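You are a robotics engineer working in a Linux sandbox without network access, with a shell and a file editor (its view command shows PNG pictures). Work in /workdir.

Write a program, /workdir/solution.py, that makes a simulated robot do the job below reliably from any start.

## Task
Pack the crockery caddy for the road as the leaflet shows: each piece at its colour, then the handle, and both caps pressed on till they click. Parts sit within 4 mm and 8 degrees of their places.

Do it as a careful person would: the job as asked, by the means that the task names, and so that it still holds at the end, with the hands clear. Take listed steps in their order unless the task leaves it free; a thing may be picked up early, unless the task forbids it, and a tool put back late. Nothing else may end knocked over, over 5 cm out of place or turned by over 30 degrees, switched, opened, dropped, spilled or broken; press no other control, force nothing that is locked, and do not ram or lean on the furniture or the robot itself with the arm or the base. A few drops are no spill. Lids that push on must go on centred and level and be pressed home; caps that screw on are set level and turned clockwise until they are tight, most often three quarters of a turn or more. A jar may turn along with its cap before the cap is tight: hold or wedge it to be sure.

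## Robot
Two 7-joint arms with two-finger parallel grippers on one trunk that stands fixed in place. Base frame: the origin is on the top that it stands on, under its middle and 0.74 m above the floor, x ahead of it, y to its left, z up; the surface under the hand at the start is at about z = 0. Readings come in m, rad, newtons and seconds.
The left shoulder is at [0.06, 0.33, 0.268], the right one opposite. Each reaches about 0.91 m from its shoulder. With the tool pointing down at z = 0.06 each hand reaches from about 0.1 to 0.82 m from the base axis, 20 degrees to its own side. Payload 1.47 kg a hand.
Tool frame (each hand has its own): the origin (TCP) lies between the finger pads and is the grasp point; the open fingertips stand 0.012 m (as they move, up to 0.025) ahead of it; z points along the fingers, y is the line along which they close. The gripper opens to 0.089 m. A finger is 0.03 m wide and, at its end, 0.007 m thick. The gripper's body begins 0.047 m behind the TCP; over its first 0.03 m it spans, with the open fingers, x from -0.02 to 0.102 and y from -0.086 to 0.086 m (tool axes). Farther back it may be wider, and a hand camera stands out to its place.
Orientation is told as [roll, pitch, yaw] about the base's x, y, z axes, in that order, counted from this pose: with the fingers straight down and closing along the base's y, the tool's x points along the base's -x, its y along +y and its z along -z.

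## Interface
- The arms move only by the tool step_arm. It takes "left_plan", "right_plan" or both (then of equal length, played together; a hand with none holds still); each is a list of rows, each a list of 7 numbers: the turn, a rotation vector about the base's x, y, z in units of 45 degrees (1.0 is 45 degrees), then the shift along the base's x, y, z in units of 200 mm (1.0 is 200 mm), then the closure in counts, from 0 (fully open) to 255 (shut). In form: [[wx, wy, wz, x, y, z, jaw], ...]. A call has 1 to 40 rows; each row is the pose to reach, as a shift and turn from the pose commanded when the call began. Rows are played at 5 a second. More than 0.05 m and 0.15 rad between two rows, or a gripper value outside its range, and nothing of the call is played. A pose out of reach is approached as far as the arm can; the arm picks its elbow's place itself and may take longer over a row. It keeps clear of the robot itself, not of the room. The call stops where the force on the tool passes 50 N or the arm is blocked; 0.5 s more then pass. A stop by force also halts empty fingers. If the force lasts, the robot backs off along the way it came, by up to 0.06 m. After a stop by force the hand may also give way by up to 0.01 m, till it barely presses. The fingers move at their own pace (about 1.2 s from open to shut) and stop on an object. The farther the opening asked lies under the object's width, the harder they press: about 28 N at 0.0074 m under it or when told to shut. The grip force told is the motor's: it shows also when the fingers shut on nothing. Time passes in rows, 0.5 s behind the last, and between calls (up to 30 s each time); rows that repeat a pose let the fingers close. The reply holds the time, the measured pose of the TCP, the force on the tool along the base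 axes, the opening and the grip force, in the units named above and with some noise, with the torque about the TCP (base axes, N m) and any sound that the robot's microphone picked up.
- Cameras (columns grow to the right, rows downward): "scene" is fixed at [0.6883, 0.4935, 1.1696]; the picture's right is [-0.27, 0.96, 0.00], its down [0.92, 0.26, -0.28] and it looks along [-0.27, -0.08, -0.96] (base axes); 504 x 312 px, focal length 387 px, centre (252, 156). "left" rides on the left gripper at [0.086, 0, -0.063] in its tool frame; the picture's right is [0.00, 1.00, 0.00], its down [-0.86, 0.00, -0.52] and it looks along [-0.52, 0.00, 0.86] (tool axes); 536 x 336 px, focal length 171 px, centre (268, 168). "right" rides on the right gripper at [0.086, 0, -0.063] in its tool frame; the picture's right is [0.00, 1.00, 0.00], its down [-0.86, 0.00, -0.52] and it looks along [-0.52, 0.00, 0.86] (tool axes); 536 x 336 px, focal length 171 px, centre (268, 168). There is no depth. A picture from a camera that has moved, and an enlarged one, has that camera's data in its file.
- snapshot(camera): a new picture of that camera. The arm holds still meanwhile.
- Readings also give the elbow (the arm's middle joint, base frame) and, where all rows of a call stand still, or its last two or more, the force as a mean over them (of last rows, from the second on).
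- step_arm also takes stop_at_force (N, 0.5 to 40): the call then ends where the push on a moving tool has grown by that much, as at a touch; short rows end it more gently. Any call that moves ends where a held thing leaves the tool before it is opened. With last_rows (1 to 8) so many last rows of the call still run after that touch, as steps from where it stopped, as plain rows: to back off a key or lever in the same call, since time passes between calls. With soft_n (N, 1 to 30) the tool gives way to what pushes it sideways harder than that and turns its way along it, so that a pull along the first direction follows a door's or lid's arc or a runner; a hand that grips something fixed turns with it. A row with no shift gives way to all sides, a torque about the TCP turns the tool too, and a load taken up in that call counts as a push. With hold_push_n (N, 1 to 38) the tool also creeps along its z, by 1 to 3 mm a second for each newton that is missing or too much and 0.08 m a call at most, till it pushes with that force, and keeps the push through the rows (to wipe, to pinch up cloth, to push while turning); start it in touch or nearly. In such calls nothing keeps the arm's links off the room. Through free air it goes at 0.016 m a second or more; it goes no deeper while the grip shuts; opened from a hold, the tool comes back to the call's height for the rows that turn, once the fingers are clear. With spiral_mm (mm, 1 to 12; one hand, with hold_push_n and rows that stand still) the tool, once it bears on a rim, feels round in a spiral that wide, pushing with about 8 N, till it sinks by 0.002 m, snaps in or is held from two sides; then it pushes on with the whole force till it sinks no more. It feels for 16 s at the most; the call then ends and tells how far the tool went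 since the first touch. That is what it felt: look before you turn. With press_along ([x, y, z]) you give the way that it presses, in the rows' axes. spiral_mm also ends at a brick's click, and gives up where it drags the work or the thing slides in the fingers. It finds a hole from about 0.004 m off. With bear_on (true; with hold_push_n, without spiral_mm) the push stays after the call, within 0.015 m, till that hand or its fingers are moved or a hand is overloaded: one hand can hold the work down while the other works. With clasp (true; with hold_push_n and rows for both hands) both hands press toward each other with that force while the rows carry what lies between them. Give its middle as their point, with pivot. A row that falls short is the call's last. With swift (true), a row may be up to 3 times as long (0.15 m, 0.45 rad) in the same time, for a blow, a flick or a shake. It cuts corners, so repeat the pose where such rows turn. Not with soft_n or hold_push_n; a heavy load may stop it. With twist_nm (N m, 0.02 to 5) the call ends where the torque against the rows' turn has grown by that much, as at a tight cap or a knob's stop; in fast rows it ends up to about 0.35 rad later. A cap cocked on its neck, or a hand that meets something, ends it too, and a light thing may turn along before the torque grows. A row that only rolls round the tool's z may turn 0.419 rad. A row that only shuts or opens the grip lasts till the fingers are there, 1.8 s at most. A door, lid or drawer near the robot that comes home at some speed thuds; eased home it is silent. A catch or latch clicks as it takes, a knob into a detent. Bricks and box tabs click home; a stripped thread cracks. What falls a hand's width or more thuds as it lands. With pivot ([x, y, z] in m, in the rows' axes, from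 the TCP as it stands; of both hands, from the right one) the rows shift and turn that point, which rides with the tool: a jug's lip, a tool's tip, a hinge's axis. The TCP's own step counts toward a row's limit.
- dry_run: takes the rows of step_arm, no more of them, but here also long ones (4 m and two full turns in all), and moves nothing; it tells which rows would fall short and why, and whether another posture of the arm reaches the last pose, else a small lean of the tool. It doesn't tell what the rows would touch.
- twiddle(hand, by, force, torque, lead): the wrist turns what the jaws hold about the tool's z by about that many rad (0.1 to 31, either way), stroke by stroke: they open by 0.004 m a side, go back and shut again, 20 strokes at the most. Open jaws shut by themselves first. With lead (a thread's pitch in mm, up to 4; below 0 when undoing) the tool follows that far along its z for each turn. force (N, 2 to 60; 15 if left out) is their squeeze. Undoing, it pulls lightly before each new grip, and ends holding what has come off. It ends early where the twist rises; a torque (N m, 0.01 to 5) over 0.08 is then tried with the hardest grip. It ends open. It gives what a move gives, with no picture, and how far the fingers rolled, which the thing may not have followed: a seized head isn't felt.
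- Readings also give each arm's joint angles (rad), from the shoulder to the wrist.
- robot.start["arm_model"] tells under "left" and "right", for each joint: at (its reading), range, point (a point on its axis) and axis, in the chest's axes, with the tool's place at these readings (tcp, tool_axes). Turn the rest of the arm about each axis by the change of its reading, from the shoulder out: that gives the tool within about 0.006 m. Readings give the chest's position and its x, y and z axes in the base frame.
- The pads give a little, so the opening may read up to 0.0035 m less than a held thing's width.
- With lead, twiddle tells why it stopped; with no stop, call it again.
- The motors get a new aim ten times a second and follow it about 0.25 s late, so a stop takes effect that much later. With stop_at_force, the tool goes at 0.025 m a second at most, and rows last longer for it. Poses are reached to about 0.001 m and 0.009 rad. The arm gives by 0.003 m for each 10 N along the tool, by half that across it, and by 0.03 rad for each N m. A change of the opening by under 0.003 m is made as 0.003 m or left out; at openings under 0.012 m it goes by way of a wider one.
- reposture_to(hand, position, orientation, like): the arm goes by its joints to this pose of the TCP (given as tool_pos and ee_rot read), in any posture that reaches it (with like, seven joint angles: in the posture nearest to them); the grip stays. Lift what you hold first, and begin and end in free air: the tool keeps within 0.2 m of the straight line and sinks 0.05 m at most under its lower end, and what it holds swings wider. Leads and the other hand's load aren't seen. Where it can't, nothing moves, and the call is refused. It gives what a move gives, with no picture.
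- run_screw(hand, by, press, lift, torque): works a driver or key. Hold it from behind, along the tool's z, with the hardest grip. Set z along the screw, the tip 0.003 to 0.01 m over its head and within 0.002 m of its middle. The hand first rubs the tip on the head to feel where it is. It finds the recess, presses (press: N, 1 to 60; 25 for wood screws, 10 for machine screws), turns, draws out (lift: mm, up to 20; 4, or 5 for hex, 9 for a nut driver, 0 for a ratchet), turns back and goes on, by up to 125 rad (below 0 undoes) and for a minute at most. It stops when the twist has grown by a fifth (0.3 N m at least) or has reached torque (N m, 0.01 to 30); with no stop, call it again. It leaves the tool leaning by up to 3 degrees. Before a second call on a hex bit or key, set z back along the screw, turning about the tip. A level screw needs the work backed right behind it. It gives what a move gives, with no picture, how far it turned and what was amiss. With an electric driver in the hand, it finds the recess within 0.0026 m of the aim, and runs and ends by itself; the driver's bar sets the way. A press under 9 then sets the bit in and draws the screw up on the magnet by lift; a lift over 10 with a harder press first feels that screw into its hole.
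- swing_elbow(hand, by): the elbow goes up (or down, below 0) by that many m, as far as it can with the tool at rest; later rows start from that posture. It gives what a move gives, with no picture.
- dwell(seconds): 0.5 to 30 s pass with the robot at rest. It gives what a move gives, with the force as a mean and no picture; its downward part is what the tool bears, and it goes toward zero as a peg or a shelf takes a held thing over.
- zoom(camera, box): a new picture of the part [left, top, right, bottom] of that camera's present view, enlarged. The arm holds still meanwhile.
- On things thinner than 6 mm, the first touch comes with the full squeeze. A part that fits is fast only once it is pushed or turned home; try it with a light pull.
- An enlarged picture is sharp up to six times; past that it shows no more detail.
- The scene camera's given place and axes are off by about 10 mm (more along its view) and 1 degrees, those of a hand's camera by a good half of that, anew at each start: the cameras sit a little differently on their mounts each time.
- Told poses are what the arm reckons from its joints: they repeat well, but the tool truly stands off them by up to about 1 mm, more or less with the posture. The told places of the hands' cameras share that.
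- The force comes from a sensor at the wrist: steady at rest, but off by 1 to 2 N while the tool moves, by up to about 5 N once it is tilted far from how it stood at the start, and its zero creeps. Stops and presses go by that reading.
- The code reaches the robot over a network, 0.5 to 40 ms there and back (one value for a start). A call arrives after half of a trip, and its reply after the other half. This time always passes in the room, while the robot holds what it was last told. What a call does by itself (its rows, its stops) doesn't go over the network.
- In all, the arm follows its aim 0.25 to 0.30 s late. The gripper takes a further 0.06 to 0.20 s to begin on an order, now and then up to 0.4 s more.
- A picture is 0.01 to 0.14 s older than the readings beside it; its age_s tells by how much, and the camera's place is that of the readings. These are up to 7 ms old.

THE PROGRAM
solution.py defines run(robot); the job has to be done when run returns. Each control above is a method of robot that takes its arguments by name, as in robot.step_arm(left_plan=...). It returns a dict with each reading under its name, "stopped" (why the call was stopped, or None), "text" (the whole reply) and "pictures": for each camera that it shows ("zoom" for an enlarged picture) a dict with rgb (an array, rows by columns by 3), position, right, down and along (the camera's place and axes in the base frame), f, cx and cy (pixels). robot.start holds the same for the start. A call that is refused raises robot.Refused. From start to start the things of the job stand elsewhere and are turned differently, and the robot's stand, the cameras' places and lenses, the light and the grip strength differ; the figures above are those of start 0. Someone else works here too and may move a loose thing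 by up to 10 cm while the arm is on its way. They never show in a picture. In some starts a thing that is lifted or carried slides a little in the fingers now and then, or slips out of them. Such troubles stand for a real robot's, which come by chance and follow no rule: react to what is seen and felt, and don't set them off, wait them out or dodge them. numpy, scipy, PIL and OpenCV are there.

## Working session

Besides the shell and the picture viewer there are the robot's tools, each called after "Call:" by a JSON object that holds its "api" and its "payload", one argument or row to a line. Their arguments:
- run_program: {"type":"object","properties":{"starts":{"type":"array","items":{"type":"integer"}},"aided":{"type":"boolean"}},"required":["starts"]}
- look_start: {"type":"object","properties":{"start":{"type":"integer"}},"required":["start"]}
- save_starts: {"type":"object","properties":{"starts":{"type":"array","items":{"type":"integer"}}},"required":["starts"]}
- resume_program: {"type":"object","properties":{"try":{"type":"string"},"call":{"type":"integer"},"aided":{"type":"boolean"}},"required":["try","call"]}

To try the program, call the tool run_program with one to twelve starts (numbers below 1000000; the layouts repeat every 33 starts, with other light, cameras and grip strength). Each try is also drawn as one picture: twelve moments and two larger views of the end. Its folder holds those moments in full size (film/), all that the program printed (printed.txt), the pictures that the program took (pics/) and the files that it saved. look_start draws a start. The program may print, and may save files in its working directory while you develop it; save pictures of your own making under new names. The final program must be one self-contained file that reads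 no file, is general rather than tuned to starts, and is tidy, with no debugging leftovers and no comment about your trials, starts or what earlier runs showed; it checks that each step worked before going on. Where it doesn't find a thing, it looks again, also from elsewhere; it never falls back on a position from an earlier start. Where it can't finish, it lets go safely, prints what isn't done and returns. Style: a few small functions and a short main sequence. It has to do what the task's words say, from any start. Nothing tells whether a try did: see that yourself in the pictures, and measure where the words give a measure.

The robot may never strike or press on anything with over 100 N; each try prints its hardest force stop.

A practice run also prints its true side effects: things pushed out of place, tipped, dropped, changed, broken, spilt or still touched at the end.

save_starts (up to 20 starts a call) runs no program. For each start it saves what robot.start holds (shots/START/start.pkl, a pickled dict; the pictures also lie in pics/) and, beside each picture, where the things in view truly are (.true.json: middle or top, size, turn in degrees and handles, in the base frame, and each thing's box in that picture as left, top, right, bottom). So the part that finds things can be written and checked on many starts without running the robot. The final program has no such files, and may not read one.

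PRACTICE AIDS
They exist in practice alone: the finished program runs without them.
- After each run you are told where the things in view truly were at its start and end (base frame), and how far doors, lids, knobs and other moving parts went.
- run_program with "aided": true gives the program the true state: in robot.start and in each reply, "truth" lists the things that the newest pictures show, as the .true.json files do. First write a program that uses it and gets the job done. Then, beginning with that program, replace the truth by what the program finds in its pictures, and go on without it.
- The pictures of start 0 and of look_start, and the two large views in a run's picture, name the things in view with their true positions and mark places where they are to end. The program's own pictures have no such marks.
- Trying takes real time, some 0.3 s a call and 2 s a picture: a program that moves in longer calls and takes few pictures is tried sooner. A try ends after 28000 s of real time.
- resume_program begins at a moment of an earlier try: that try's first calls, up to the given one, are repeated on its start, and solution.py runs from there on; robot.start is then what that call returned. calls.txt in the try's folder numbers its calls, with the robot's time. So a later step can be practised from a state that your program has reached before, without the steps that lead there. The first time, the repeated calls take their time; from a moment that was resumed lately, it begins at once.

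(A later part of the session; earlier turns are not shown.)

```bash
cd /workdir; cat src/a_geometry.py src/b_shapes.py
```

```text
"""Packs the crockery caddy: plates, cups, egg cups, spoons, salt pot, handle and two caps.

Things are found by fitting their outlines to the hand cameras' pictures. Grasps and paths are
chosen against a model of all that stands on the table. Lengths are in m, angles in rad, and a
pose is a 4 x 4 matrix in the base frame.
"""
from contextlib import suppress
from copy import copy
from dataclasses import dataclass, replace
from functools import cache, cached_property

import cv2
import numpy as np
from numpy.linalg import inv, norm
from scipy.ndimage import gaussian_filter, map_coordinates, maximum_filter1d
from scipy.sparse.csgraph import dijkstra
from scipy.spatial import ConvexHull, distance_matrix
from scipy.spatial.transform import Rotation


class Trouble(Exception):
    """A step did not work."""


# ---------------------------------------------------------------- geometry

def frame(at=(0, 0, 0), turn=(0, 0, 0)):
    """The pose (or poses) with this origin and rotation vector."""
    at, turn = np.broadcast_arrays(np.array(at, float), np.array(turn, float))
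    pose = np.tile(np.eye(4), at.shape[:-1] + (1, 1))
    pose[..., :3, :3] = Rotation.from_rotvec(turn.reshape(-1, 3).copy()).as_matrix().reshape(at.shape + (3,))
    pose[..., :3, 3] = at
    return pose


def spin(axis, angles):
    return frame(turn=np.multiply.outer(angles, np.eye(3)["xyz".index(axis)]))


def lifted(pose, height):
    return frame(np.multiply.outer(height, (0, 0, 1))) @ pose


def apply(pose, points):
    return points @ pose[..., :3, :3].swapaxes(-1, -2) + pose[..., None, :3, 3]


def offset(start, end):
    """The shift and the turn, along the base's axes, that lead from one pose to another."""
    turn = Rotation.from_matrix(end[..., :3, :3] @ start[..., :3, :3].swapaxes(-1, -2))
    return end[..., :3, 3] - start[..., :3, 3], turn.as_rotvec()


def moved(pose, shift, turn):
    result = frame(turn=turn) @ pose
    result[..., :3, 3] = pose[..., :3, 3] + shift
    return result


def roll_of(pose):
    """How far a thing on its side is turned about its own z, from where its x points down."""
    return np.arctan2(pose[2, 1], -pose[2, 0])


def box(xs, ys, zs):
    return np.stack(np.meshgrid(xs, ys, zs, indexing="ij"), -1).reshape(-1, 3).astype(float)


def lathe(*profile, at=(0, 0), n=60):
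    """Points on the circles (radius, height) round an upright axis."""
    a = np.arange(n) * 2 * np.pi / n
    return np.vstack([np.c_[at[0] + r * np.cos(a), at[1] + r * np.sin(a), np.full(n, z)] for r, z in profile])


def solid(points):
    """The convex hull of the points, as planes: its faces and bevels on its edges."""
    bevels = np.delete(box(*[(-1, 0, 1)] * 3), 13, 0)
    normals = np.r_[ConvexHull(points).equations[:, :3], bevels / norm(bevels, axis=1, keepdims=True)]
    normals = np.unique(normals.round(6), axis=0)
    return np.c_[normals, -(points @ normals.T).max(0)]


def column(radius, bottom, top, at=(0, 0)):
    return solid(lathe((radius * 1.02, bottom), (radius * 1.02, top), at=at, n=12))


def gap(planes, points):
    """How far the points lie outside a solid."""
    flat, planes = np.float32(points.reshape(-1, 3).T), np.float32(planes)
    parts = [(planes[:, :3] @ some + planes[:, 3:]).max(0) for some in np.array_split(flat, 1 + flat.shape[1] // 2000, 1)]
    return np.concatenate(parts).reshape(points.shape[:-1])


def hidden(solids, eye, points):
    """Which of the points lie behind one of the solids, seen from the eye."""
    result = np.zeros(len(points), bool)
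    rays = points - eye
    reach = 1 - .003 / norm(rays, axis=1)
    for planes in solids:
        rate = rays @ planes[:, :3].T + 1e-12
        cross = -(planes[:, :3] @ eye + planes[:, 3]) / rate
        enter = np.where(rate < 0, cross, 0).max(1)
        result |= enter < np.minimum(np.where(rate > 0, cross, 1).min(1), reach)
    return result


# ---------------------------------------------------------------- the things of the job

COLOURS = ("red", "yellow", "green", "blue")
LANES = {colour: (k - 1.5) * .036 for k, colour in enumerate(COLOURS)}
CUP_RINGS = dict(red=(-.049, -.125), blue=(-.049, .125), yellow=(.025, -.125), green=(.025, .125))
EGG_RINGS = dict(red=(.155, -.125), yellow=(.097, -.125), green=(.097, .125), blue=(.155, .125))
SALT_RING, POSTS = (.157, 0), ((-.012, -.084), (-.012, .084))
FLOOR, SHOULDER, PIN_TIP, CAP_TOP = .008, .182, .206, .0173
ROUND, YAWS = (spin("z", np.arange(n) * 2 * np.pi / n) for n in (24, 36))
UPRIGHT, LEANS, BOTH_SIDES = ROUND[:1], tuple(np.arange(-5, 6) * .17), (0, np.pi)
ALL_SIDES = tuple(np.arange(24) * np.pi / 12)
ANY_LEAN = tuple(np.outer((-1, 1), (.17, .5, .68, .85, 1.02, 1.2, 1.57, 1.9, 2.2, 2.5)).ravel())    # for a thing that has fallen
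STANDING = (.03, .03, 1e-5, 1e-5, 1e-5, .5)


@dataclass
class Shape:
    """How a kind of thing looks and what room it takes, in its own frame."""
    outlines: list          # (points, colour): convex features whose edges show in a picture
    solids: list            # convex bodies
    marks: list             # (points, colour, weight): where a colour speaks for or against the thing
    rests: np.ndarray       # the attitudes in which it is looked for
    alike: np.ndarray = None    # the turns that leave it as it is
    doubts: np.ndarray = None   # the turns that only leave its first outline as it is
    slack: tuple = STANDING     # how far a fit may shift and turn it
    falls: np.ndarray = None    # the attitudes in which it may lie on its side

    @property
    def points(self):
        return np.vstack([points for points, _ in self.outlines])

    @property
    def middle(self):
        return (self.points.min(0, keepdims=True) + self.points.max(0)) / 2

    @property
    def stances(self):
        """The attitudes in which it is stood on the table."""
        return UPRIGHT if self.alike is ROUND else ROUND[::3]

    @cached_property
    def bulk(self):
        """Points on the outlines and all through the solids."""
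        grid = box(*[np.linspace(a, b, int((b - a) / .015) + 2) for a, b in zip(self.points.min(0), self.points.max(0))])
        return np.r_[self.points[::3], grid[np.min([gap(planes, grid) for planes in self.solids], 0) < .002]]


@dataclass
class Grip:
    """How a kind of thing is taken: the fingers close along its x and may lean about the pivot."""
    pivot: tuple
    bite: float             # how far the fingertips go past the pivot
    width: float
    opening: float
    leans: tuple = LEANS
    sides: tuple = (0,)     # the turns about z from which the hand may come
    slope: float = 0        # of the faces that the fingers close on
    spare: float = .007     # how much wider they open to let go and rise past the thing

    @property
    def loose(self):
        """The opening that lets it go."""
        return max(self.width + self.spare, .014)


@dataclass(eq=False)
class Thing:
    name: str
    shape: Shape
    grips: tuple = ()           # the ways to take it, the best first
    seat: np.ndarray = None     # its place, in the caddy's frame
    entry: float = 0            # how far above its place it first meets the caddy
    rescues: tuple = ()         # more ways to take it, should it have fallen
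    pose: np.ndarray = None
    packed: bool = False
    troubles: int = 0

    @property
    def points(self):
        return apply(self.pose, self.shape.points)

    @property
    def middle(self):
        return apply(self.pose, self.shape.middle)[0]

    @property
    def has_fallen(self):
        return self.shape.falls is not None and self.pose[2, 2] < .98

    @property
    def is_askew(self):
        """Whether it is tall and thin, and neither stands nor lies flat: its tilt is then too unsure to stand it up."""
        return self.has_fallen and self.shape.alike is not ROUND and abs(self.pose[2, 2:] - self.shape.falls[0, 2, 2:]).max() > .005

    def solids(self):
        return [planes @ inv(self.pose) for planes in self.shape.solids]


def on_side(foot, belly, height):
    """The attitudes of a round thing that lies on its foot's edge and on its belly at that height."""
    slope = np.arctan2(belly - foot, height)
    return ROUND[::2] @ frame((-height / 2, 0, foot * np.cos(slope)), (0, np.pi / 2 - slope, 0))


def vessel(colour, *profile, rim=True):
    """A round thing with this outer profile, from the foot to the top."""
    foot, radius, height = profile[0][0], profile[1][0], profile[-1][1]
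    outlines = [(lathe(*profile), colour)] + rim * [(lathe(profile[-1]), colour)]
    marks = [(lathe((.6 * foot, .3 * height), (.7 * radius, .9 * height), n=8), colour, 1),
             (lathe((foot + .01, 0), (radius + .008, height), n=8), colour, -1)]
    return Shape(outlines, [column(radius, 0, height)], marks, UPRIGHT, ROUND, falls=on_side(foot, *profile[1]) if rim else None)


def on_edge(points):
    """Points laid out round z, stood up round x."""
    return points[:, (2, 1, 0)]


def plate(colour):
    rim, upper = on_edge(lathe((.085, .007), (.085, .004), n=120)), on_edge(lathe((.079, .005), n=24))
    upper = upper[upper[:, 2] > .03]
    solids = [solid(on_edge(lathe(*faces, n=16))) for faces in [((.086, .007), (.086, .004)), ((.069, .004), (.059, -.007))]]
    return Shape([(rim, colour)], solids, [(upper, colour, 1), (upper * (1, 1.2, 1.2), colour, -1)],
                 rests=lifted(YAWS[:18] @ spin("y", -.06), .089), alike=UPRIGHT,
                 slack=(.03, .03, .0002, 1e-5, .001, .5))


def spoon(colour):
    stem = vessel(colour, (.0057, 0), (.0057, .076), rim=False)
    bowl = on_edge(lathe(*[(k, .0034 - .0074 * (1 - k * k)) for k in (1, .8, .55, .2)], n=40))
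    bowl = bowl * (1, .016, .0243) + (0, 0, .1215)
    marks = [(box([0], [0], np.linspace(.01, .07, 7)), colour, 1), (lathe((.014, .02), (.014, .06), n=8), colour, -1)]
    return Shape(stem.outlines + [(bowl, "any")],
                 [column(.006, 0, .1), solid(box((-.004, .004), (-.016, .016), (.097, .146)))],
                 marks, UPRIGHT, UPRIGHT, doubts=ROUND, slack=(.03, .03, .002, 1e-5, 1e-5, .5),
                 falls=np.vstack([ROUND @ frame((-.073 * side, 0, .0057), (0, side * np.pi / 2, 0)) for side in (1, -1)]))


def salt_pot():
    lid = (.0171, .048), (.0171, .055), (.0132, .061)
    outlines = [(lathe(*profile), "any") for profile in (lid, lid[2:], ((.017, 0), lid[0]))]
    marks = [(lathe((.007, .061), n=6), "grey", 1), (lathe((.007, .015), (.007, .04), n=4), "grey", .5),
             (lathe((.03, .061), (.03, 0), n=8), "grey", -1.5)]
    return Shape(outlines, [column(.017, 0, .062)], marks, UPRIGHT, ROUND, falls=on_side(.017, .017, .055))


def handle():
    bar, arch = box((-.0129, .0129), (-.1, .1), (0, .012)), lathe((.0058, -.04), (.0058, .04))[:, (0, 2, 1)] + (0, 0, .044)
    holes = [(lathe((.0052, .012), at=(0, y)), "black") for y in (-.084, .084)]
    marks = [(box([0], np.linspace(-.04, .04, 7), [.044]), "black", 1), (box((-.014, .014), (-.03, .03), [.044]), "black", -1),
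             (box((-.006, .006), (-.095, -.07, .07, .095), [.012]), "wood", 1)]
    return Shape([(bar, "wood"), (arch, "black")] + holes,
                 [solid(bar), solid(box((-.006, .006), (-.058, .058), (0, .05)))], marks, YAWS[:18], ROUND[::12])


def caddy():
    rings = ([(at, .0318, .0335, colour) for colour, at in CUP_RINGS.items()]
             + [(at, .0206, .0175, colour) for colour, at in EGG_RINGS.items()] + [(SALT_RING, .0212, .022, "white")])
    outlines = [(lathe((r, FLOOR), (r, z), at=at), colour) for at, r, z, colour in rings]
    for colour, y in LANES.items():
        for xs, z in [((.1228, .1288), .0523), ((.0833, .086), .0582), ((-.086, -.0833), .0582)]:
            outlines.append((box(xs, (y - .011, y + .011), [z]), colour))
    solids = [solid(box(*spans)) for spans in [((-.087, .182), (-.165, .165), (0, FLOOR)),
                                               ((-.086, .086), (-.072, .072), (0, .058)),
                                               ((.086, .132), (-.072, .072), (0, .052))]]
    solids += [column(r - .002, 0, z - .001, at) for at, r, z, _ in rings]
    solids += [column(r, 0, z, at) for at in POSTS for r, z in [(.007, SHOULDER), (.0045, PIN_TIP)]]
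    marks = [(lathe((r - .002, z), at=at, n=10), colour, 1) for at, r, z, colour in rings[:8]]
    marks.append((box(np.linspace(-.07, .16, 5), np.linspace(-.07, .07, 4), [.03]), "grey", 3))
    return Shape(outlines, solids, marks, YAWS)


def stand():
    body = box((-.022, .022), (-.072, .072), (0, .047))
    marks = [(box((-.015, .015), np.linspace(-.066, .066, 7), [.047]), "white", 1),
             (box((-.035, .035), np.linspace(-.085, .085, 7), [.047]), "white", -1)]
    return Shape([(body, "any"), (body[1::2], "white")], [solid(body)], marks, YAWS[:18])


def leaflet():
    lean = spin("y", -np.pi / 6)
    face = apply(lean, box([0], (-.2126, .2126), (0, .33)))
    marks = [(apply(lean, box([0], np.linspace(-w, w, 9), zs)), "paper", weight)
             for w, zs, weight in [(.2, (.012, .16, .32), 1), (.24, (.345,), -.5)]]
    marks += [(apply(lean, box([0], (-.23, .23), np.linspace(.02, .3, 5))), "paper", -.5),
              (box([.015], np.linspace(-.2, .2, 9), [0]), "paper", -.5)]
    return Shape([(face, "any")], [solid(np.r_[face, face * (1, 1, 0)])], marks, YAWS[np.arange(-5, 6)])


RACK = Shape([], [solid(box((-.073, .073), (-.087, .087), (0, .056)))], [], UPRIGHT)


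def steps():
    """The leaflet's steps in their order, each with the things that it packs."""
    def seat(x, y, z=FLOOR, yaw=0):
        return frame((x, y, z), (0, 0, yaw))

    def across(*waists):
        return [Grip((0, 0, z), bite, width, width + more, ANY_LEAN, spare=.015)
                for bite, more in [(.012, .02), (.005, .009)] for z, width in waists]

    by_rim = [Grip((.0052, 0, .0815), bite, .003, .02, LEANS[k:-k], BOTH_SIDES, .05) for bite, k in [(.008, 3), (.005, 1)]]
    by_wall = [Grip((0, 0, z), bite, .06, .08) for z, bite in [(.078, .02), (.082, .018), (.082, .013)]]
    by_band = [Grip((0, 0, .032), bite, .042, .06) for bite in (.016, .01)]
    by_lid = [Grip((0, 0, .047), bite, .034, .054) for bite in (.018, .012, .006)]
    by_bowl = Grip((0, 0, .1215), .007, .007, .03, sides=BOTH_SIDES)
    by_stem = Grip((0, 0, .066), .012, .0114, .05, (-1.02, -.85, 1.02), ALL_SIDES, spare=.03)
    off_table = [Grip((0, 0, z), bite, .0114, .026, (lean, -lean), ALL_SIDES, spare=.03)
                 for z in (.06, .035, .012) for bite, lean in [(-.001, 1.2), (-.004, 1.02), (-.007, .85), (.004, 1.57)]]

    # A plate stands on a facet of its rim, so that it does not roll.
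    plates = [Thing(c + " plate", plate(c), by_rim, seat(0, y, FLOOR + .0843, np.pi / 2) @ spin("x", np.pi / 24), .052)
              for c, y in LANES.items()]
    cups = [Thing(c + " cup", vessel(c, (.0257, 0), (.0301, .085)), by_wall, seat(*at), .027,
                  across((.075, .06), (.045, .057), (.015, .054))) for c, at in CUP_RINGS.items()]
    egg_cups = [Thing(c + " egg cup", vessel(c, (.0158, 0), (.0211, .031), (.0211, .038)), by_band, seat(*at), .011,
                      across((.032, .042))) for c, at in EGG_RINGS.items()]
    spoons = [Thing(c + " spoon", spoon(c), [by_bowl, by_stem], seat(.11, y, yaw=np.pi / 2), .046, off_table)
              for c, y in LANES.items()]
    salt = Thing("salt pot", salt_pot(), by_lid, seat(*SALT_RING), .016, across((.047, .034), (.02, .034)))
    top = Thing("handle", handle(), [Grip((0, 0, .044), .018, .0114, .035)], seat(POSTS[0][0], 0, SHOULDER), .025)
    caps = [Thing(side + " cap", vessel("black", (.0114, 0), (.0114, .015), (.0095, CAP_TOP), rim=False),
                  [Grip((0, 0, .011), .006, .0228, .042)], seat(*at, SHOULDER + .012), .013)
            for side, at in zip(("right", "left"), POSTS)]
    return [plates, cups, egg_cups, spoons, [salt], [top], caps]
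```

```bash
cd /workdir; cat src/c_arm.py
```

```text
# ---------------------------------------------------------------- arms

DOWN = np.diag([-1., 1, -1, 1])
WIDEST = .0888
LINK_RADII = np.array([.056, .058, .052, .052, .058, .056, .052, .052, .055, .05, .058, .055, .052, .045])


def tool_pose(at, yaw, tilt=0.0):
    return frame(at) @ spin("z", yaw) @ spin("y", tilt) @ DOWN


def level(pose):
    """The pose without its lean, and with its z down."""
    return tool_pose(pose[:3, 3], np.arctan2(-pose[0, 1], pose[1, 1]))


PARKED = dict(left=tool_pose((.36, .72, .36), -1.7, -.6), right=tool_pose((.40, -.46, .35), 1.7, -.7))


def fingertip(width):
    """How far the fingertips stand ahead of the TCP at this opening."""
    return np.sqrt(.055 ** 2 - (width / 2 - .009) ** 2) - .030


def hand_blocks(width):
    """Fingers and body of the gripper, each as the corners of its far and its near face."""
    tip, half = fingertip(width), width / 2
    blocks = [(box((-.015, .015), (s * half, s * (half + .007)), [tip]),
               box((-.017, .017), (s * half, s * (half + .034)), [tip - .06])) for s in (-1, 1)]
    for xs, y, zs in [((-.02, .02), half + .042, (-.045, -.085)), ((-.038, .038), .054, (-.075, -.16)),
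                      ((.04, .103), .022, (-.047, -.12)), ((-.056, -.04), .02, (-.07, -.12))]:
        blocks.append(tuple(box(xs, (-y, y), [z]) for z in zs))
    return blocks


@cache
def hand_points(width):
    """Points all over the gripper's surface, in the tool frame."""
    points = []
    for far, near in hand_blocks(width):
        corners = np.array([far, near]).reshape(2, 2, 2, 3)
        sides = near[2] - near[0], near[1] - near[0], near[0] - far[0]
        grid = box(*[np.linspace(0, 1, int(norm(side) / .012) + 2) for side in sides])
        u, v, w = (np.c_[1 - t, t] for t in grid[(grid % 1 == 0).any(1)].T)
        points.append(np.einsum("ni,nj,nk,kijc->nc", u, v, w, corners))
    return np.vstack(points)


class Arm:
    """One arm: its kinematics, its moves and its camera."""

    def __init__(self, robot, side):
        self.robot, self.side = robot, side
        model, chest = robot.start["arm_model"][side], np.array(robot.start["chest position"])
        self.zero, self.limits = np.array(model["at"]), np.array(model["range"])
        self.points = np.array(model["point"]) + chest
        self.axes = model["axis"] / norm(model["axis"], axis=1, keepdims=True)
        self.rest = frame(model["tcp"] + chest)
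        self.rest[:3, :3] = np.transpose(model["tool_axes"])
        self.foot = column(.062, 0, .34, self.points[0])
        self.parked = self.posture(PARKED[side][None])[0][0]
        self.mount = np.eye(4)      # from the camera's told pose to its true one
        self.gain = np.ones(3, np.float32)
        self.opening = WIDEST       # as last asked
        self.clicked = False
        self.blocked = []           # postures in which it could not go on
        self.read(robot.start)

    def read(self, reply):
        turn = Rotation.from_euler("xyz", reply[self.side + "_ee_rot"]).as_rotvec()
        self.pose = frame(reply[self.side + "_tool_pos"], turn) @ DOWN
        self.joints = np.array(reply[self.side + "_joint angles"])
        self.width = reply[self.side + "_width"]
        self.force = np.array(reply[self.side + "_ft_force"])
        self.clicked |= any(sound in str(reply.get("heard")) for sound in ("click", "snap"))
        if "blocked" in str(reply["stopped"]):
            self.blocked.append(self.joints)
        return reply["stopped"]

    def forward(self, joints):
        """For each row of joint angles: the tool's pose, and a point and the axis of each joint."""
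        chain, points, axes = np.tile(np.eye(4), (len(joints), 1, 1)), [], []
        for point, axis, angles in zip(self.points, self.axes, (joints - self.zero).T):
            points.append(chain[:, :3, :3] @ point + chain[:, :3, 3])
            axes.append(chain[:, :3, :3] @ axis)
            chain = chain @ frame(point, np.outer(angles, axis)) @ frame(-point)
        return chain @ self.rest, np.stack(points, 1), np.stack(axes, 1)

    def links(self, joints):
        """For each row of joint angles: the middles of balls that cover the links, from the shoulder out."""
        tool, points, axes = self.forward(joints)
        shoulder, upper, elbow, wrist, hand = points[:, (0, 2, 3, 4, 6)].swapaxes(0, 1)
        forearm = wrist - .65 * axes[:, 4] * ((wrist - elbow) * axes[:, 4]).sum(1, keepdims=True)
        reach, along = upper - shoulder, tool[:, :3, 2]
        return np.stack([shoulder - .065 * axes[:, 1], shoulder + .33 * reach - .055 * axes[:, 1], shoulder + .35 * reach,
                         shoulder + .65 * reach, upper, elbow, elbow + .055 * axes[:, 3], (elbow + forearm) / 2 + .045 * axes[:, 3],
                         forearm, (forearm + wrist) / 2, wrist, hand - .085 * along, hand, hand + .07 * along], 1)

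    def follow(self, joints, poses, free=np.ones(7), steps=12):
        """The joint angles that small steps lead to, and by how much they miss the poses."""
        for _ in range(steps):
            reached, points, axes = self.forward(joints)
            shift, turn = offset(reached, poses)
            miss = np.c_[shift, .3 * turn]
            rates = np.concatenate([np.cross(axes, reached[:, None, :3, 3] - points), .3 * axes], 2) * free[:, None]
            step = (rates @ np.linalg.solve(rates.swapaxes(1, 2) @ rates + 1e-5 * np.eye(6), miss[..., None]))[..., 0]
            joints = joints + step / np.maximum(1, abs(step).max(1, keepdims=True) / .3)
        return joints, norm(miss, axis=1)

    def posture(self, poses, swing=0.0):
        """Joint angles for the poses with the elbow swung aside by that much, and their miss."""
        wrist = poses[:, :3, 3] - .247 * poses[:, :3, 2] - self.points[0]
        bearing = np.arctan2(wrist[:, 1], wrist[:, 0])
        yaw, way = np.arctan2(-poses[:, 0, 1], poses[:, 1, 1]), np.sign(self.axes[0, 2])
        joints = np.tile([0, -.2, 0, 2., 0, 1.3, 0], (len(poses), 1))
        joints[:, 0], joints[:, 2] = way * bearing - swing, swing
        joints[:, 6] = way * (np.pi - (yaw - bearing) % (2 * np.pi))
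        joints, miss = self.follow(joints, poses, np.arange(7) != 2, 16)
        joints[:, 6] = (joints[:, 6] + np.pi) % (2 * np.pi) - np.pi
        return joints, miss

    def order(self, control, **arguments):
        """Gives the robot an order; tells why it stopped on the way, if it did."""
        try:
            return self.read(getattr(self.robot, control)(**arguments))
        except self.robot.Refused as refusal:
            raise Trouble(f"the robot refused a move ({refusal})") from refusal

    def play(self, shifts, turns=0, **options):
        """Plays these shifts and turns, one a row."""
        jaw = round(255 * float(np.clip(1 - self.opening / WIDEST, 0, 1)))
        shifts, turns = np.broadcast_arrays(shifts, turns)
        rows = [np.r_[turn / (np.pi / 4), shift / .2].tolist() + [jaw] for shift, turn in zip(shifts, turns)]
        return self.order("step_arm", **{self.side + "_plan": rows}, **options)

    def move(self, pose, stride=.045, **options):
        """Goes straight to the pose."""
        shift, turn = offset(self.pose, pose)
        count = min(int(max(norm(shift) / stride, norm(turn) / .13)) + 1, 39)
        parts = np.minimum(np.arange(1, count + 2) / count, 1)
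        return self.play(np.outer(parts, shift), np.outer(parts, turn), **options)

    def stay(self, rows=3, **options):
        return self.play(np.zeros((rows, 3)), **options)

    def grip(self, opening):
        self.opening = opening
        self.stay()

    def swing(self, joints):
        """Goes by the joints to this posture."""
        pose = self.forward(joints[None])[0][0]
        turn = Rotation.from_matrix((pose @ DOWN)[:3, :3]).as_euler("xyz")
        return self.order("reposture_to", hand=self.side, position=pose[:3, 3].tolist(),
                          orientation=turn.tolist(), like=joints.tolist())
```

```bash
cd /workdir; cat src/d_vision.py
```

```text
# ---------------------------------------------------------------- seeing

TABLE_COLOUR = np.array([205, 175, 140.])
TINTS = dict(red=(1, -1, 0), yellow=(0, 1, -1), green=(-1, 1, 0), blue=(-1, 0, 1), wood=(1, 0, -1),
             white=(.4, .4, .4), black=(-.4, -.4, -.4))
TESTS = dict(red=lambda r, g, b: r > 1.6 * g,
             yellow=lambda r, g, b: (b < .52 * g) & (g > .66 * r) & (g < r),
             green=lambda r, g, b: (g > 1.2 * r) & (g > 1.2 * b),
             blue=lambda r, g, b: (b > 1.3 * r) & (b > 1.1 * g),
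             wood=lambda r, g, b: (r > 1.3 * g) & (r < 1.7 * g) & (b < .7 * g),
             black=lambda r, g, b: r + g + b < 270,
             grey=lambda r, g, b: (b > .76 * r) & (b < 1.2 * r) & (r > 70),
             white=lambda r, g, b: b > 175,
             paper=lambda r, g, b: np.clip((b / (r + 1) - .65) / .1, 0, 1) * (g > 100),
             table=lambda r, g, b: (r > 1.08 * g) & (g > 1.1 * b))
WORKSPACE = (-.1, -.55, .7, 1.1)    # where the table is looked for: least x and y, most x and y
CELL = .003
FOUND = .3      # the least support for a thing that is there
COARSE = (.012, .008, .005, .003, .002, .0015)  # how far from an outline its edge is sought, step by step
FINE = COARSE[2:]
LYING, FREE = (.03, .03, .001, .3, 1e-5, .5), (.03, .03, .03, .5, .5, .5)
TUMBLES = np.vstack([ROUND[::n] @ spin("y", tilt) for n, tilt in [(24, 0), (4, .7), (2, 1.57), (4, 2.4), (24, np.pi)]])


class View:
    """A picture from a hand's camera, with the fingers blanked out."""

    def __init__(self, picture, arm, wide):
        self.arm, self.tool, self.width, self.wide = arm, arm.pose, arm.width, wide
        self.told = frame(picture["position"], Rotation.from_matrix(
            np.transpose([picture["right"], picture["down"], picture["along"]])).as_rotvec())
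        self.focal, self.centre = picture["f"], np.array([picture["cx"], picture["cy"]]) - .5
        self.raw = picture["rgb"]
        self.develop()

    def mask(self, colour):
        """Where the picture has this colour; NaN where it is blank."""
        return np.float32(TESTS[colour](*cv2.split(self.image)) + 0 * self.image[..., 0])

    def develop(self):
        self.image = cv2.GaussianBlur(self.raw.astype(np.float32), (0, 0), .7) * self.arm.gain
        for far, near in hand_blocks(self.width)[:3]:
            self.blank(apply(self.tool, np.r_[far, near]), .001)

    def blank(self, points, margin):
        """Blanks out the convex body round these points."""
        pixels = np.vstack([self.project(points + shift)[0] for shift in box(*[(-margin, margin)] * 3)])
        cv2.fillConvexPoly(self.image, cv2.convexHull(pixels.astype(np.int32)), (np.nan,) * 3)

    @property
    def pose(self):
        return self.told @ self.arm.mount

    def corrected(self, change):
        """The same picture, as from a camera whose pose is changed by that much."""
        view = copy(self)
        view.told = change @ self.told
        return view

    def project(self, points):
        local = apply(inv(self.pose), points)
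        return self.focal * local[:, :2] / np.maximum(local[:, 2:], .005) + self.centre, local[:, 2]

    @property
    def size(self):
        return np.array(self.raw.shape[1::-1])

    def shows(self, points, blockers=()):
        """The share of the points that are in sight."""
        pixels, depth = self.project(points)
        inside = (depth > .02) & (pixels > 0).all(1) & (pixels < self.size - 1).all(1)
        clear = np.isfinite(self.image[pixels[inside, 1].astype(int), pixels[inside, 0].astype(int), 0])
        return (clear & ~hidden(blockers, self.pose[:3, 3], points[inside])).sum() / len(points)

    def box_round(self, points):
        """The part of the picture to enlarge so as to see these points."""
        pixels = np.clip(self.project(points)[0], 0, self.size)
        half = self.size / 2 * np.clip(((np.ptp(pixels, axis=0) + 24) / self.size).max(), .17, .9)
        middle = np.clip((pixels.min(0) + pixels.max(0)) / 2, half, self.size - half)
        return np.r_[middle - half, middle + half].tolist()

    def from_above(self, image, z, area):
        """The image as it falls on the level z: rows along x, columns along y, NaN where it doesn't."""
        lens = np.array([[self.focal, 0, self.centre[0]], [0, self.focal, self.centre[1]], [0, 0, 1]])
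        level = np.array([[0, CELL, area[0]], [CELL, 0, area[1]], [0, 0, z], [0, 0, 1]])
        warp = lens @ inv(self.pose)[:3] @ level
        rows, columns = round((area[2] - area[0]) / CELL), round((area[3] - area[1]) / CELL)
        result = cv2.warpPerspective(image, warp, (columns, rows), flags=cv2.INTER_LINEAR | cv2.WARP_INVERSE_MAP,
                                     borderValue=(np.nan,) * 3)
        result[warp[2, 0] * np.arange(columns) + warp[2, 1] * np.arange(rows)[:, None] + warp[2, 2] < .02] = np.nan
        return result

    def trace(self, points, colour, reach, blockers):
        """Seeks the edge of a convex feature along its outline.

        Gives a row for each spot in sight: the spot, the outline's normal there, how far along it
        the edge lies (NaN if there is none) and the size of a pixel."""
        pixels, depth = self.project(points)
        if depth.min() < .01 or (pixels.max(0) < 0).any() or (pixels.min(0) > self.size).any():
            return np.empty((0, 8))
        first = cv2.convexHull(pixels.astype(np.float32), returnPoints=False)[:, 0]
        second = np.roll(first, -1)
        sides = pixels[second] - pixels[first]
        lengths = norm(sides, axis=1) + 1e-9
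        sides = sides / lengths[:, None]
        bends = norm(np.roll(sides, 1, 0) - sides, axis=1) + norm(np.roll(sides, -1, 0) - sides, axis=1)
        ends = np.r_[0, np.cumsum(lengths / lengths.sum() + .5 * bends / (bends.sum() + 1e-9) * np.minimum(1, lengths / .3))]
        count = int(np.clip(lengths.sum() / 5, 8, 80))
        side, part = np.divmod(np.interp((np.arange(count) + .5) / count * ends[-1], ends, np.arange(len(ends))), 1)
        side = side.astype(int)
        spots = points[first[side]] + part[:, None] * (points[second[side]] - points[first[side]])
        normals = sides[side] @ [[0, -1], [1, 0]]
        pixels, depth = self.project(spots)

        span = np.maximum(reach * self.focal / depth, 2.5)
        across = np.linspace(-1, 1, 2 * int(min(40, span.max() * 1.5)) + 1)

        def sample(shift):
            at = (pixels[:, None] + (np.outer(span, across) + shift)[..., None] * normals[:, None]).astype(np.float32)
            return cv2.remap(self.image, at, None, cv2.INTER_LINEAR, borderValue=(np.nan,) * 3)

        inside = sample(-1)
        step = inside - sample(1)
        strength = step @ np.float32(TINTS[colour]) if colour in TINTS else .6 * norm(step, axis=2)
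        left, middle, right = strength[:, :-2], strength[:, 1:-1], strength[:, 2:]
        peaks = np.where((middle >= left) & (middle > right) & (middle > 5), np.sqrt(abs(middle)), 0)
        for other in COLOURS:
            if colour in COLOURS and colour != other:
                peaks[TESTS[other](*cv2.split(inside[:, 1:-1]))] = 0
        best = np.arange(count), np.argmax(peaks * (1 - .6 * across[1:-1] ** 2), 1)
        fraction = .5 * (left - right)[best] / np.minimum((left - 2 * middle + right)[best], -1e-6)
        found = np.where(peaks[best] > 0, span * (across[best[1] + 1] + fraction * (across[1] - across[0])), np.nan)

        pixel = depth / self.focal
        slant = ((pixels - self.centre) * normals).sum(1) / self.focal
        rows = np.c_[spots, np.c_[normals, -slant] @ self.pose[:3, :3].T, found * pixel, pixel]
        rows = rows[np.isfinite(strength[:, len(across) // 2])]
        return rows[~hidden(blockers, self.pose[:3, 3], rows[:, :3])]


def balance(arm, views):
    """Sets the camera's gains so that the table has its usual colour."""
    table = np.vstack([view.from_above(view.image, 0, (.1, -.2, .5, .8))[::4, ::4].reshape(-1, 3) for view in views])
    table = table[table.sum(1) > np.nanmedian(table.sum(1))]
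    arm.gain = np.float32(arm.gain * TABLE_COLOUR / np.median(table, 0))
    for view in views:
        view.develop()


def agreement(views, masks, z, area):
    """For each cell of the area: the share of the views whose masks hold where they fall on the level z."""
    seen = np.array([view.from_above(mask, z, area) for view, mask in zip(views, masks)])
    return np.nansum(seen, 0) / (np.isfinite(seen).sum(0) + np.float32(.5))


def table_extent(views):
    """The least x and y and the most x and y of the table, by where its colour begins and ends most sharply."""
    wide = [view for view in views if view.wide]
    share = agreement(wide, [view.mask("table") for view in wide], 0, WORKSPACE)
    along_x, along_y = (gaussian_filter(share.mean(axis), 2, order=1) for axis in (1, 0))
    rows, columns = np.array(share.shape) * 2 // 3
    cells = 0, along_y[:-columns].argmax(), rows + along_x[rows:].argmin(), columns + along_y[columns:].argmin()
    return np.multiply(cells, CELL) + np.tile(WORKSPACE[:2], 2)


def is_free(shape, pose, blockers):
    """Whether nothing else is there. A thing that has fallen may lie in a hollow that the solids leave out."""
    return all(gap(planes, apply(pose, shape.middle)) > (.003 if pose[2, 2] > .98 else -.006) for planes in blockers)


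def candidates(shape, views, area, blockers, count=12):
    """The free poses at which the colours in the pictures speak most for the shape."""
    border = int(max(norm(points, axis=1).max() for points, _, _ in shape.marks) / CELL) + 2
    wider = np.add(area, np.array([-1, -1, 1, 1]) * border * CELL)
    masks, layers = {}, {}

    def layer(colour, z):
        if colour not in masks:
            masks[colour] = [view.mask(colour) for view in views]
        if (colour, z) not in layers:
            layers[colour, z] = agreement(views, masks[colour], z, wider)
        return layers[colour, z]

    votes = []
    for attitude in shape.rests:
        vote = 0
        for points, colour, weight in shape.marks:
            for x, y, z in np.rint(apply(attitude, points) / CELL).astype(int):
                vote = vote + weight / len(points) * layer(colour, z * CELL)[border + x:x - border, border + y:y - border]
        votes.append(vote)
    which, vote = np.argmax(votes, 0), np.max(votes, 0)
    poses, apart = [], max(6, border // 8)
    while len(poses) < count and vote.max() > .1:
        i, j = np.unravel_index(vote.argmax(), vote.shape)
        pose = frame((area[0] + i * CELL, area[1] + j * CELL, 0)) @ shape.rests[which[i, j]]
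        if is_free(shape, pose, blockers):
            poses.append(pose)
        vote[max(i - apart, 0):i + apart + 1, max(j - apart, 0):j + apart + 1] = 0
    return poses


def edges(outlines, pose, views, reach, blockers):
    return np.vstack([view.trace(apply(pose, points), colour, reach, blockers)
                      for view in views for points, colour in outlines])


def fit(outlines, pose, views, blockers=(), slack=STANDING, reaches=COARSE, about=None, arm=None):
    """Moves the pose until the outlines lie on edges; with an arm, its camera's mount as well.

    The slack is told in the frame about, by default the pose's own without its lean."""
    slack = np.r_[slack, np.full(6 * bool(arm), .02)]
    total, pivot = np.zeros(len(slack)), inv(pose) @ (level(pose) if about is None else about)
    for reach in reaches:
        rates, misses = [], []
        for view in views:
            rows = edges(outlines, pose, [view], reach, blockers)
            rows = rows[np.isfinite(rows[:, 6])]
            spots, normals = rows[:, :3], rows[:, 3:6]
            frames = [(1, pose @ pivot)] + [(-1, view.pose)] * bool(arm)
            rates.append(np.hstack([sign * part @ at[:3, :3] for sign, at in frames
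                                    for part in (normals, np.cross(spots - at[:3, 3], normals))]))
            misses.append(rows[:, 6:])
        rates, (miss, pixel) = np.vstack(rates), np.vstack(misses).T
        noise, step = np.hypot(pixel, .0005), np.zeros(len(slack))
        for scale in (reach, reach / 2, reach / 4, reach / 6, reach / 6):
            weight = 1 / noise ** 2 / (1 + ((miss - rates @ step) / np.maximum(scale, pixel / 2)) ** 2)
            step = np.linalg.solve(rates.T * weight @ rates + np.diag(slack ** -2), rates.T @ (weight * miss) - total / slack ** 2)
        pose, total = pose @ pivot @ frame(step[:3], step[3:6]) @ inv(pivot), total + step
        if arm:
            arm.mount = arm.mount @ frame(step[6:9], step[9:])
    return pose


def matches(outlines, pose, views, blockers=(), tolerance=.001):
    """For each spot of the outlines that is in sight: how well it lies on an edge, from 0 to 1."""
    miss, pixel = edges(outlines, pose, views, 3 * tolerance, blockers)[:, 6:].T
    return np.nan_to_num(np.exp(-(miss / np.hypot(.7 * pixel, tolerance)) ** 2))


def support(*arguments):
    each = matches(*arguments)
    return each.sum() / (len(each) + 10)


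def is_missing(shape, pose, views, blockers):
    """Whether the pictures have a clear view of the pose, and yet do not show the shape there."""
    return (support(shape.outlines, pose, views, blockers, .002) < FOUND / 2
            and len(edges(shape.outlines, pose, views, .002, blockers)) >= 12
            and any(view.wide and view.shows(apply(pose, shape.points), blockers) > .2 for view in views))


def best_fit(shape, outlines, starts, views, blockers, slack):
    """Of the free poses that fits lead to from these starts, the one that the pictures speak for most, and its support."""
    reaches = (.03, .02) * bool(norm(shape.middle) > .15) + COARSE
    poses = [fit(outlines, pose, views, blockers, slack, reaches) for pose in starts]
    best = max((pose for pose in poses if is_free(shape, pose, blockers)), default=None,
               key=lambda pose: (matches(outlines, pose, views, blockers) - FOUND).sum())
    return best, 0 if best is None else support(outlines, best, views, blockers)


def search(shape, views, blockers, area):
    """The pose within the area at which the pictures show the shape best, and how well they do."""
    wide = [view for view in views if view.wide]
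    plain = shape.outlines if shape.doubts is None else shape.outlines[:1]
    pose, score = best_fit(shape, plain, candidates(shape, wide, area, blockers), wide, blockers, shape.slack)
    if pose is None or shape.doubts is None:
        return pose, score
    pose = max(pose @ shape.doubts, key=lambda pose: support(shape.outlines[1:], pose, views, blockers, .0015))
    twins = pose @ shape.doubts[::len(shape.doubts) // 2]
    pose = max((fit(shape.outlines, twin, views, blockers, shape.slack, FINE) for twin in twins),
               key=lambda pose: support(shape.outlines[1:], pose, views, blockers))
    return pose, support(shape.outlines, pose, wide, blockers)


def settled(shape, pose):
    """The pose of a fallen thing, not sunk into the table, and rolled a little so that fingers can close on it level."""
    pose = pose @ spin("z", round(roll_of(pose) / ALL_SIDES[1]) * ALL_SIDES[1] - roll_of(pose))
    return lifted(pose, max(0, -apply(pose, shape.outlines[0][0])[:, 2].min()))


def search_fallen(shape, views, blockers, area):
    """Poses, each with its support, for a thing that has fallen: on its side on the table, then anyhow on something else."""
    wide, core = [view for view in views if view.wide], shape.marks[0][0].mean(0, keepdims=True)
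    rests = np.vstack([lifted(shape.falls, height) for height in (0, .015, .03, .05)])
    spots = [apply(pose, core)[0] for pose in candidates(replace(shape, rests=rests), wide, area, blockers, 3)]
    lying = [frame((spot - apply(fall, core)[0]) * (1, 1, 0)) @ fall for spot in spots for fall in shape.falls]
    pose, score = best_fit(shape, shape.outlines, lying, wide, blockers, LYING)
    if pose is not None:
        yield settled(shape, pose), score

    plain, rolls = (shape.outlines, UPRIGHT) if shape.doubts is None else (shape.outlines[:1], shape.doubts[::3])
    anyhow = [frame(spot) @ tumble @ frame(-core[0]) for spot in spots for tumble in TUMBLES]
    pose, score = best_fit(shape, plain, anyhow, wide, blockers, FREE)
    if pose is not None:    # either end may be up
        middle = frame((0, 0, max(points[:, 2].max() for points, _ in plain) / 2))
        twins = np.vstack([pose @ middle @ spin("y", turn) @ inv(middle) @ rolls for turn in (0, np.pi)])
        pose, score = best_fit(shape, shape.outlines, twins, wide, blockers, FREE)
    if pose is not None:
        yield settled(shape, fit(shape.outlines, pose, views, blockers, FREE, FINE)), score
```

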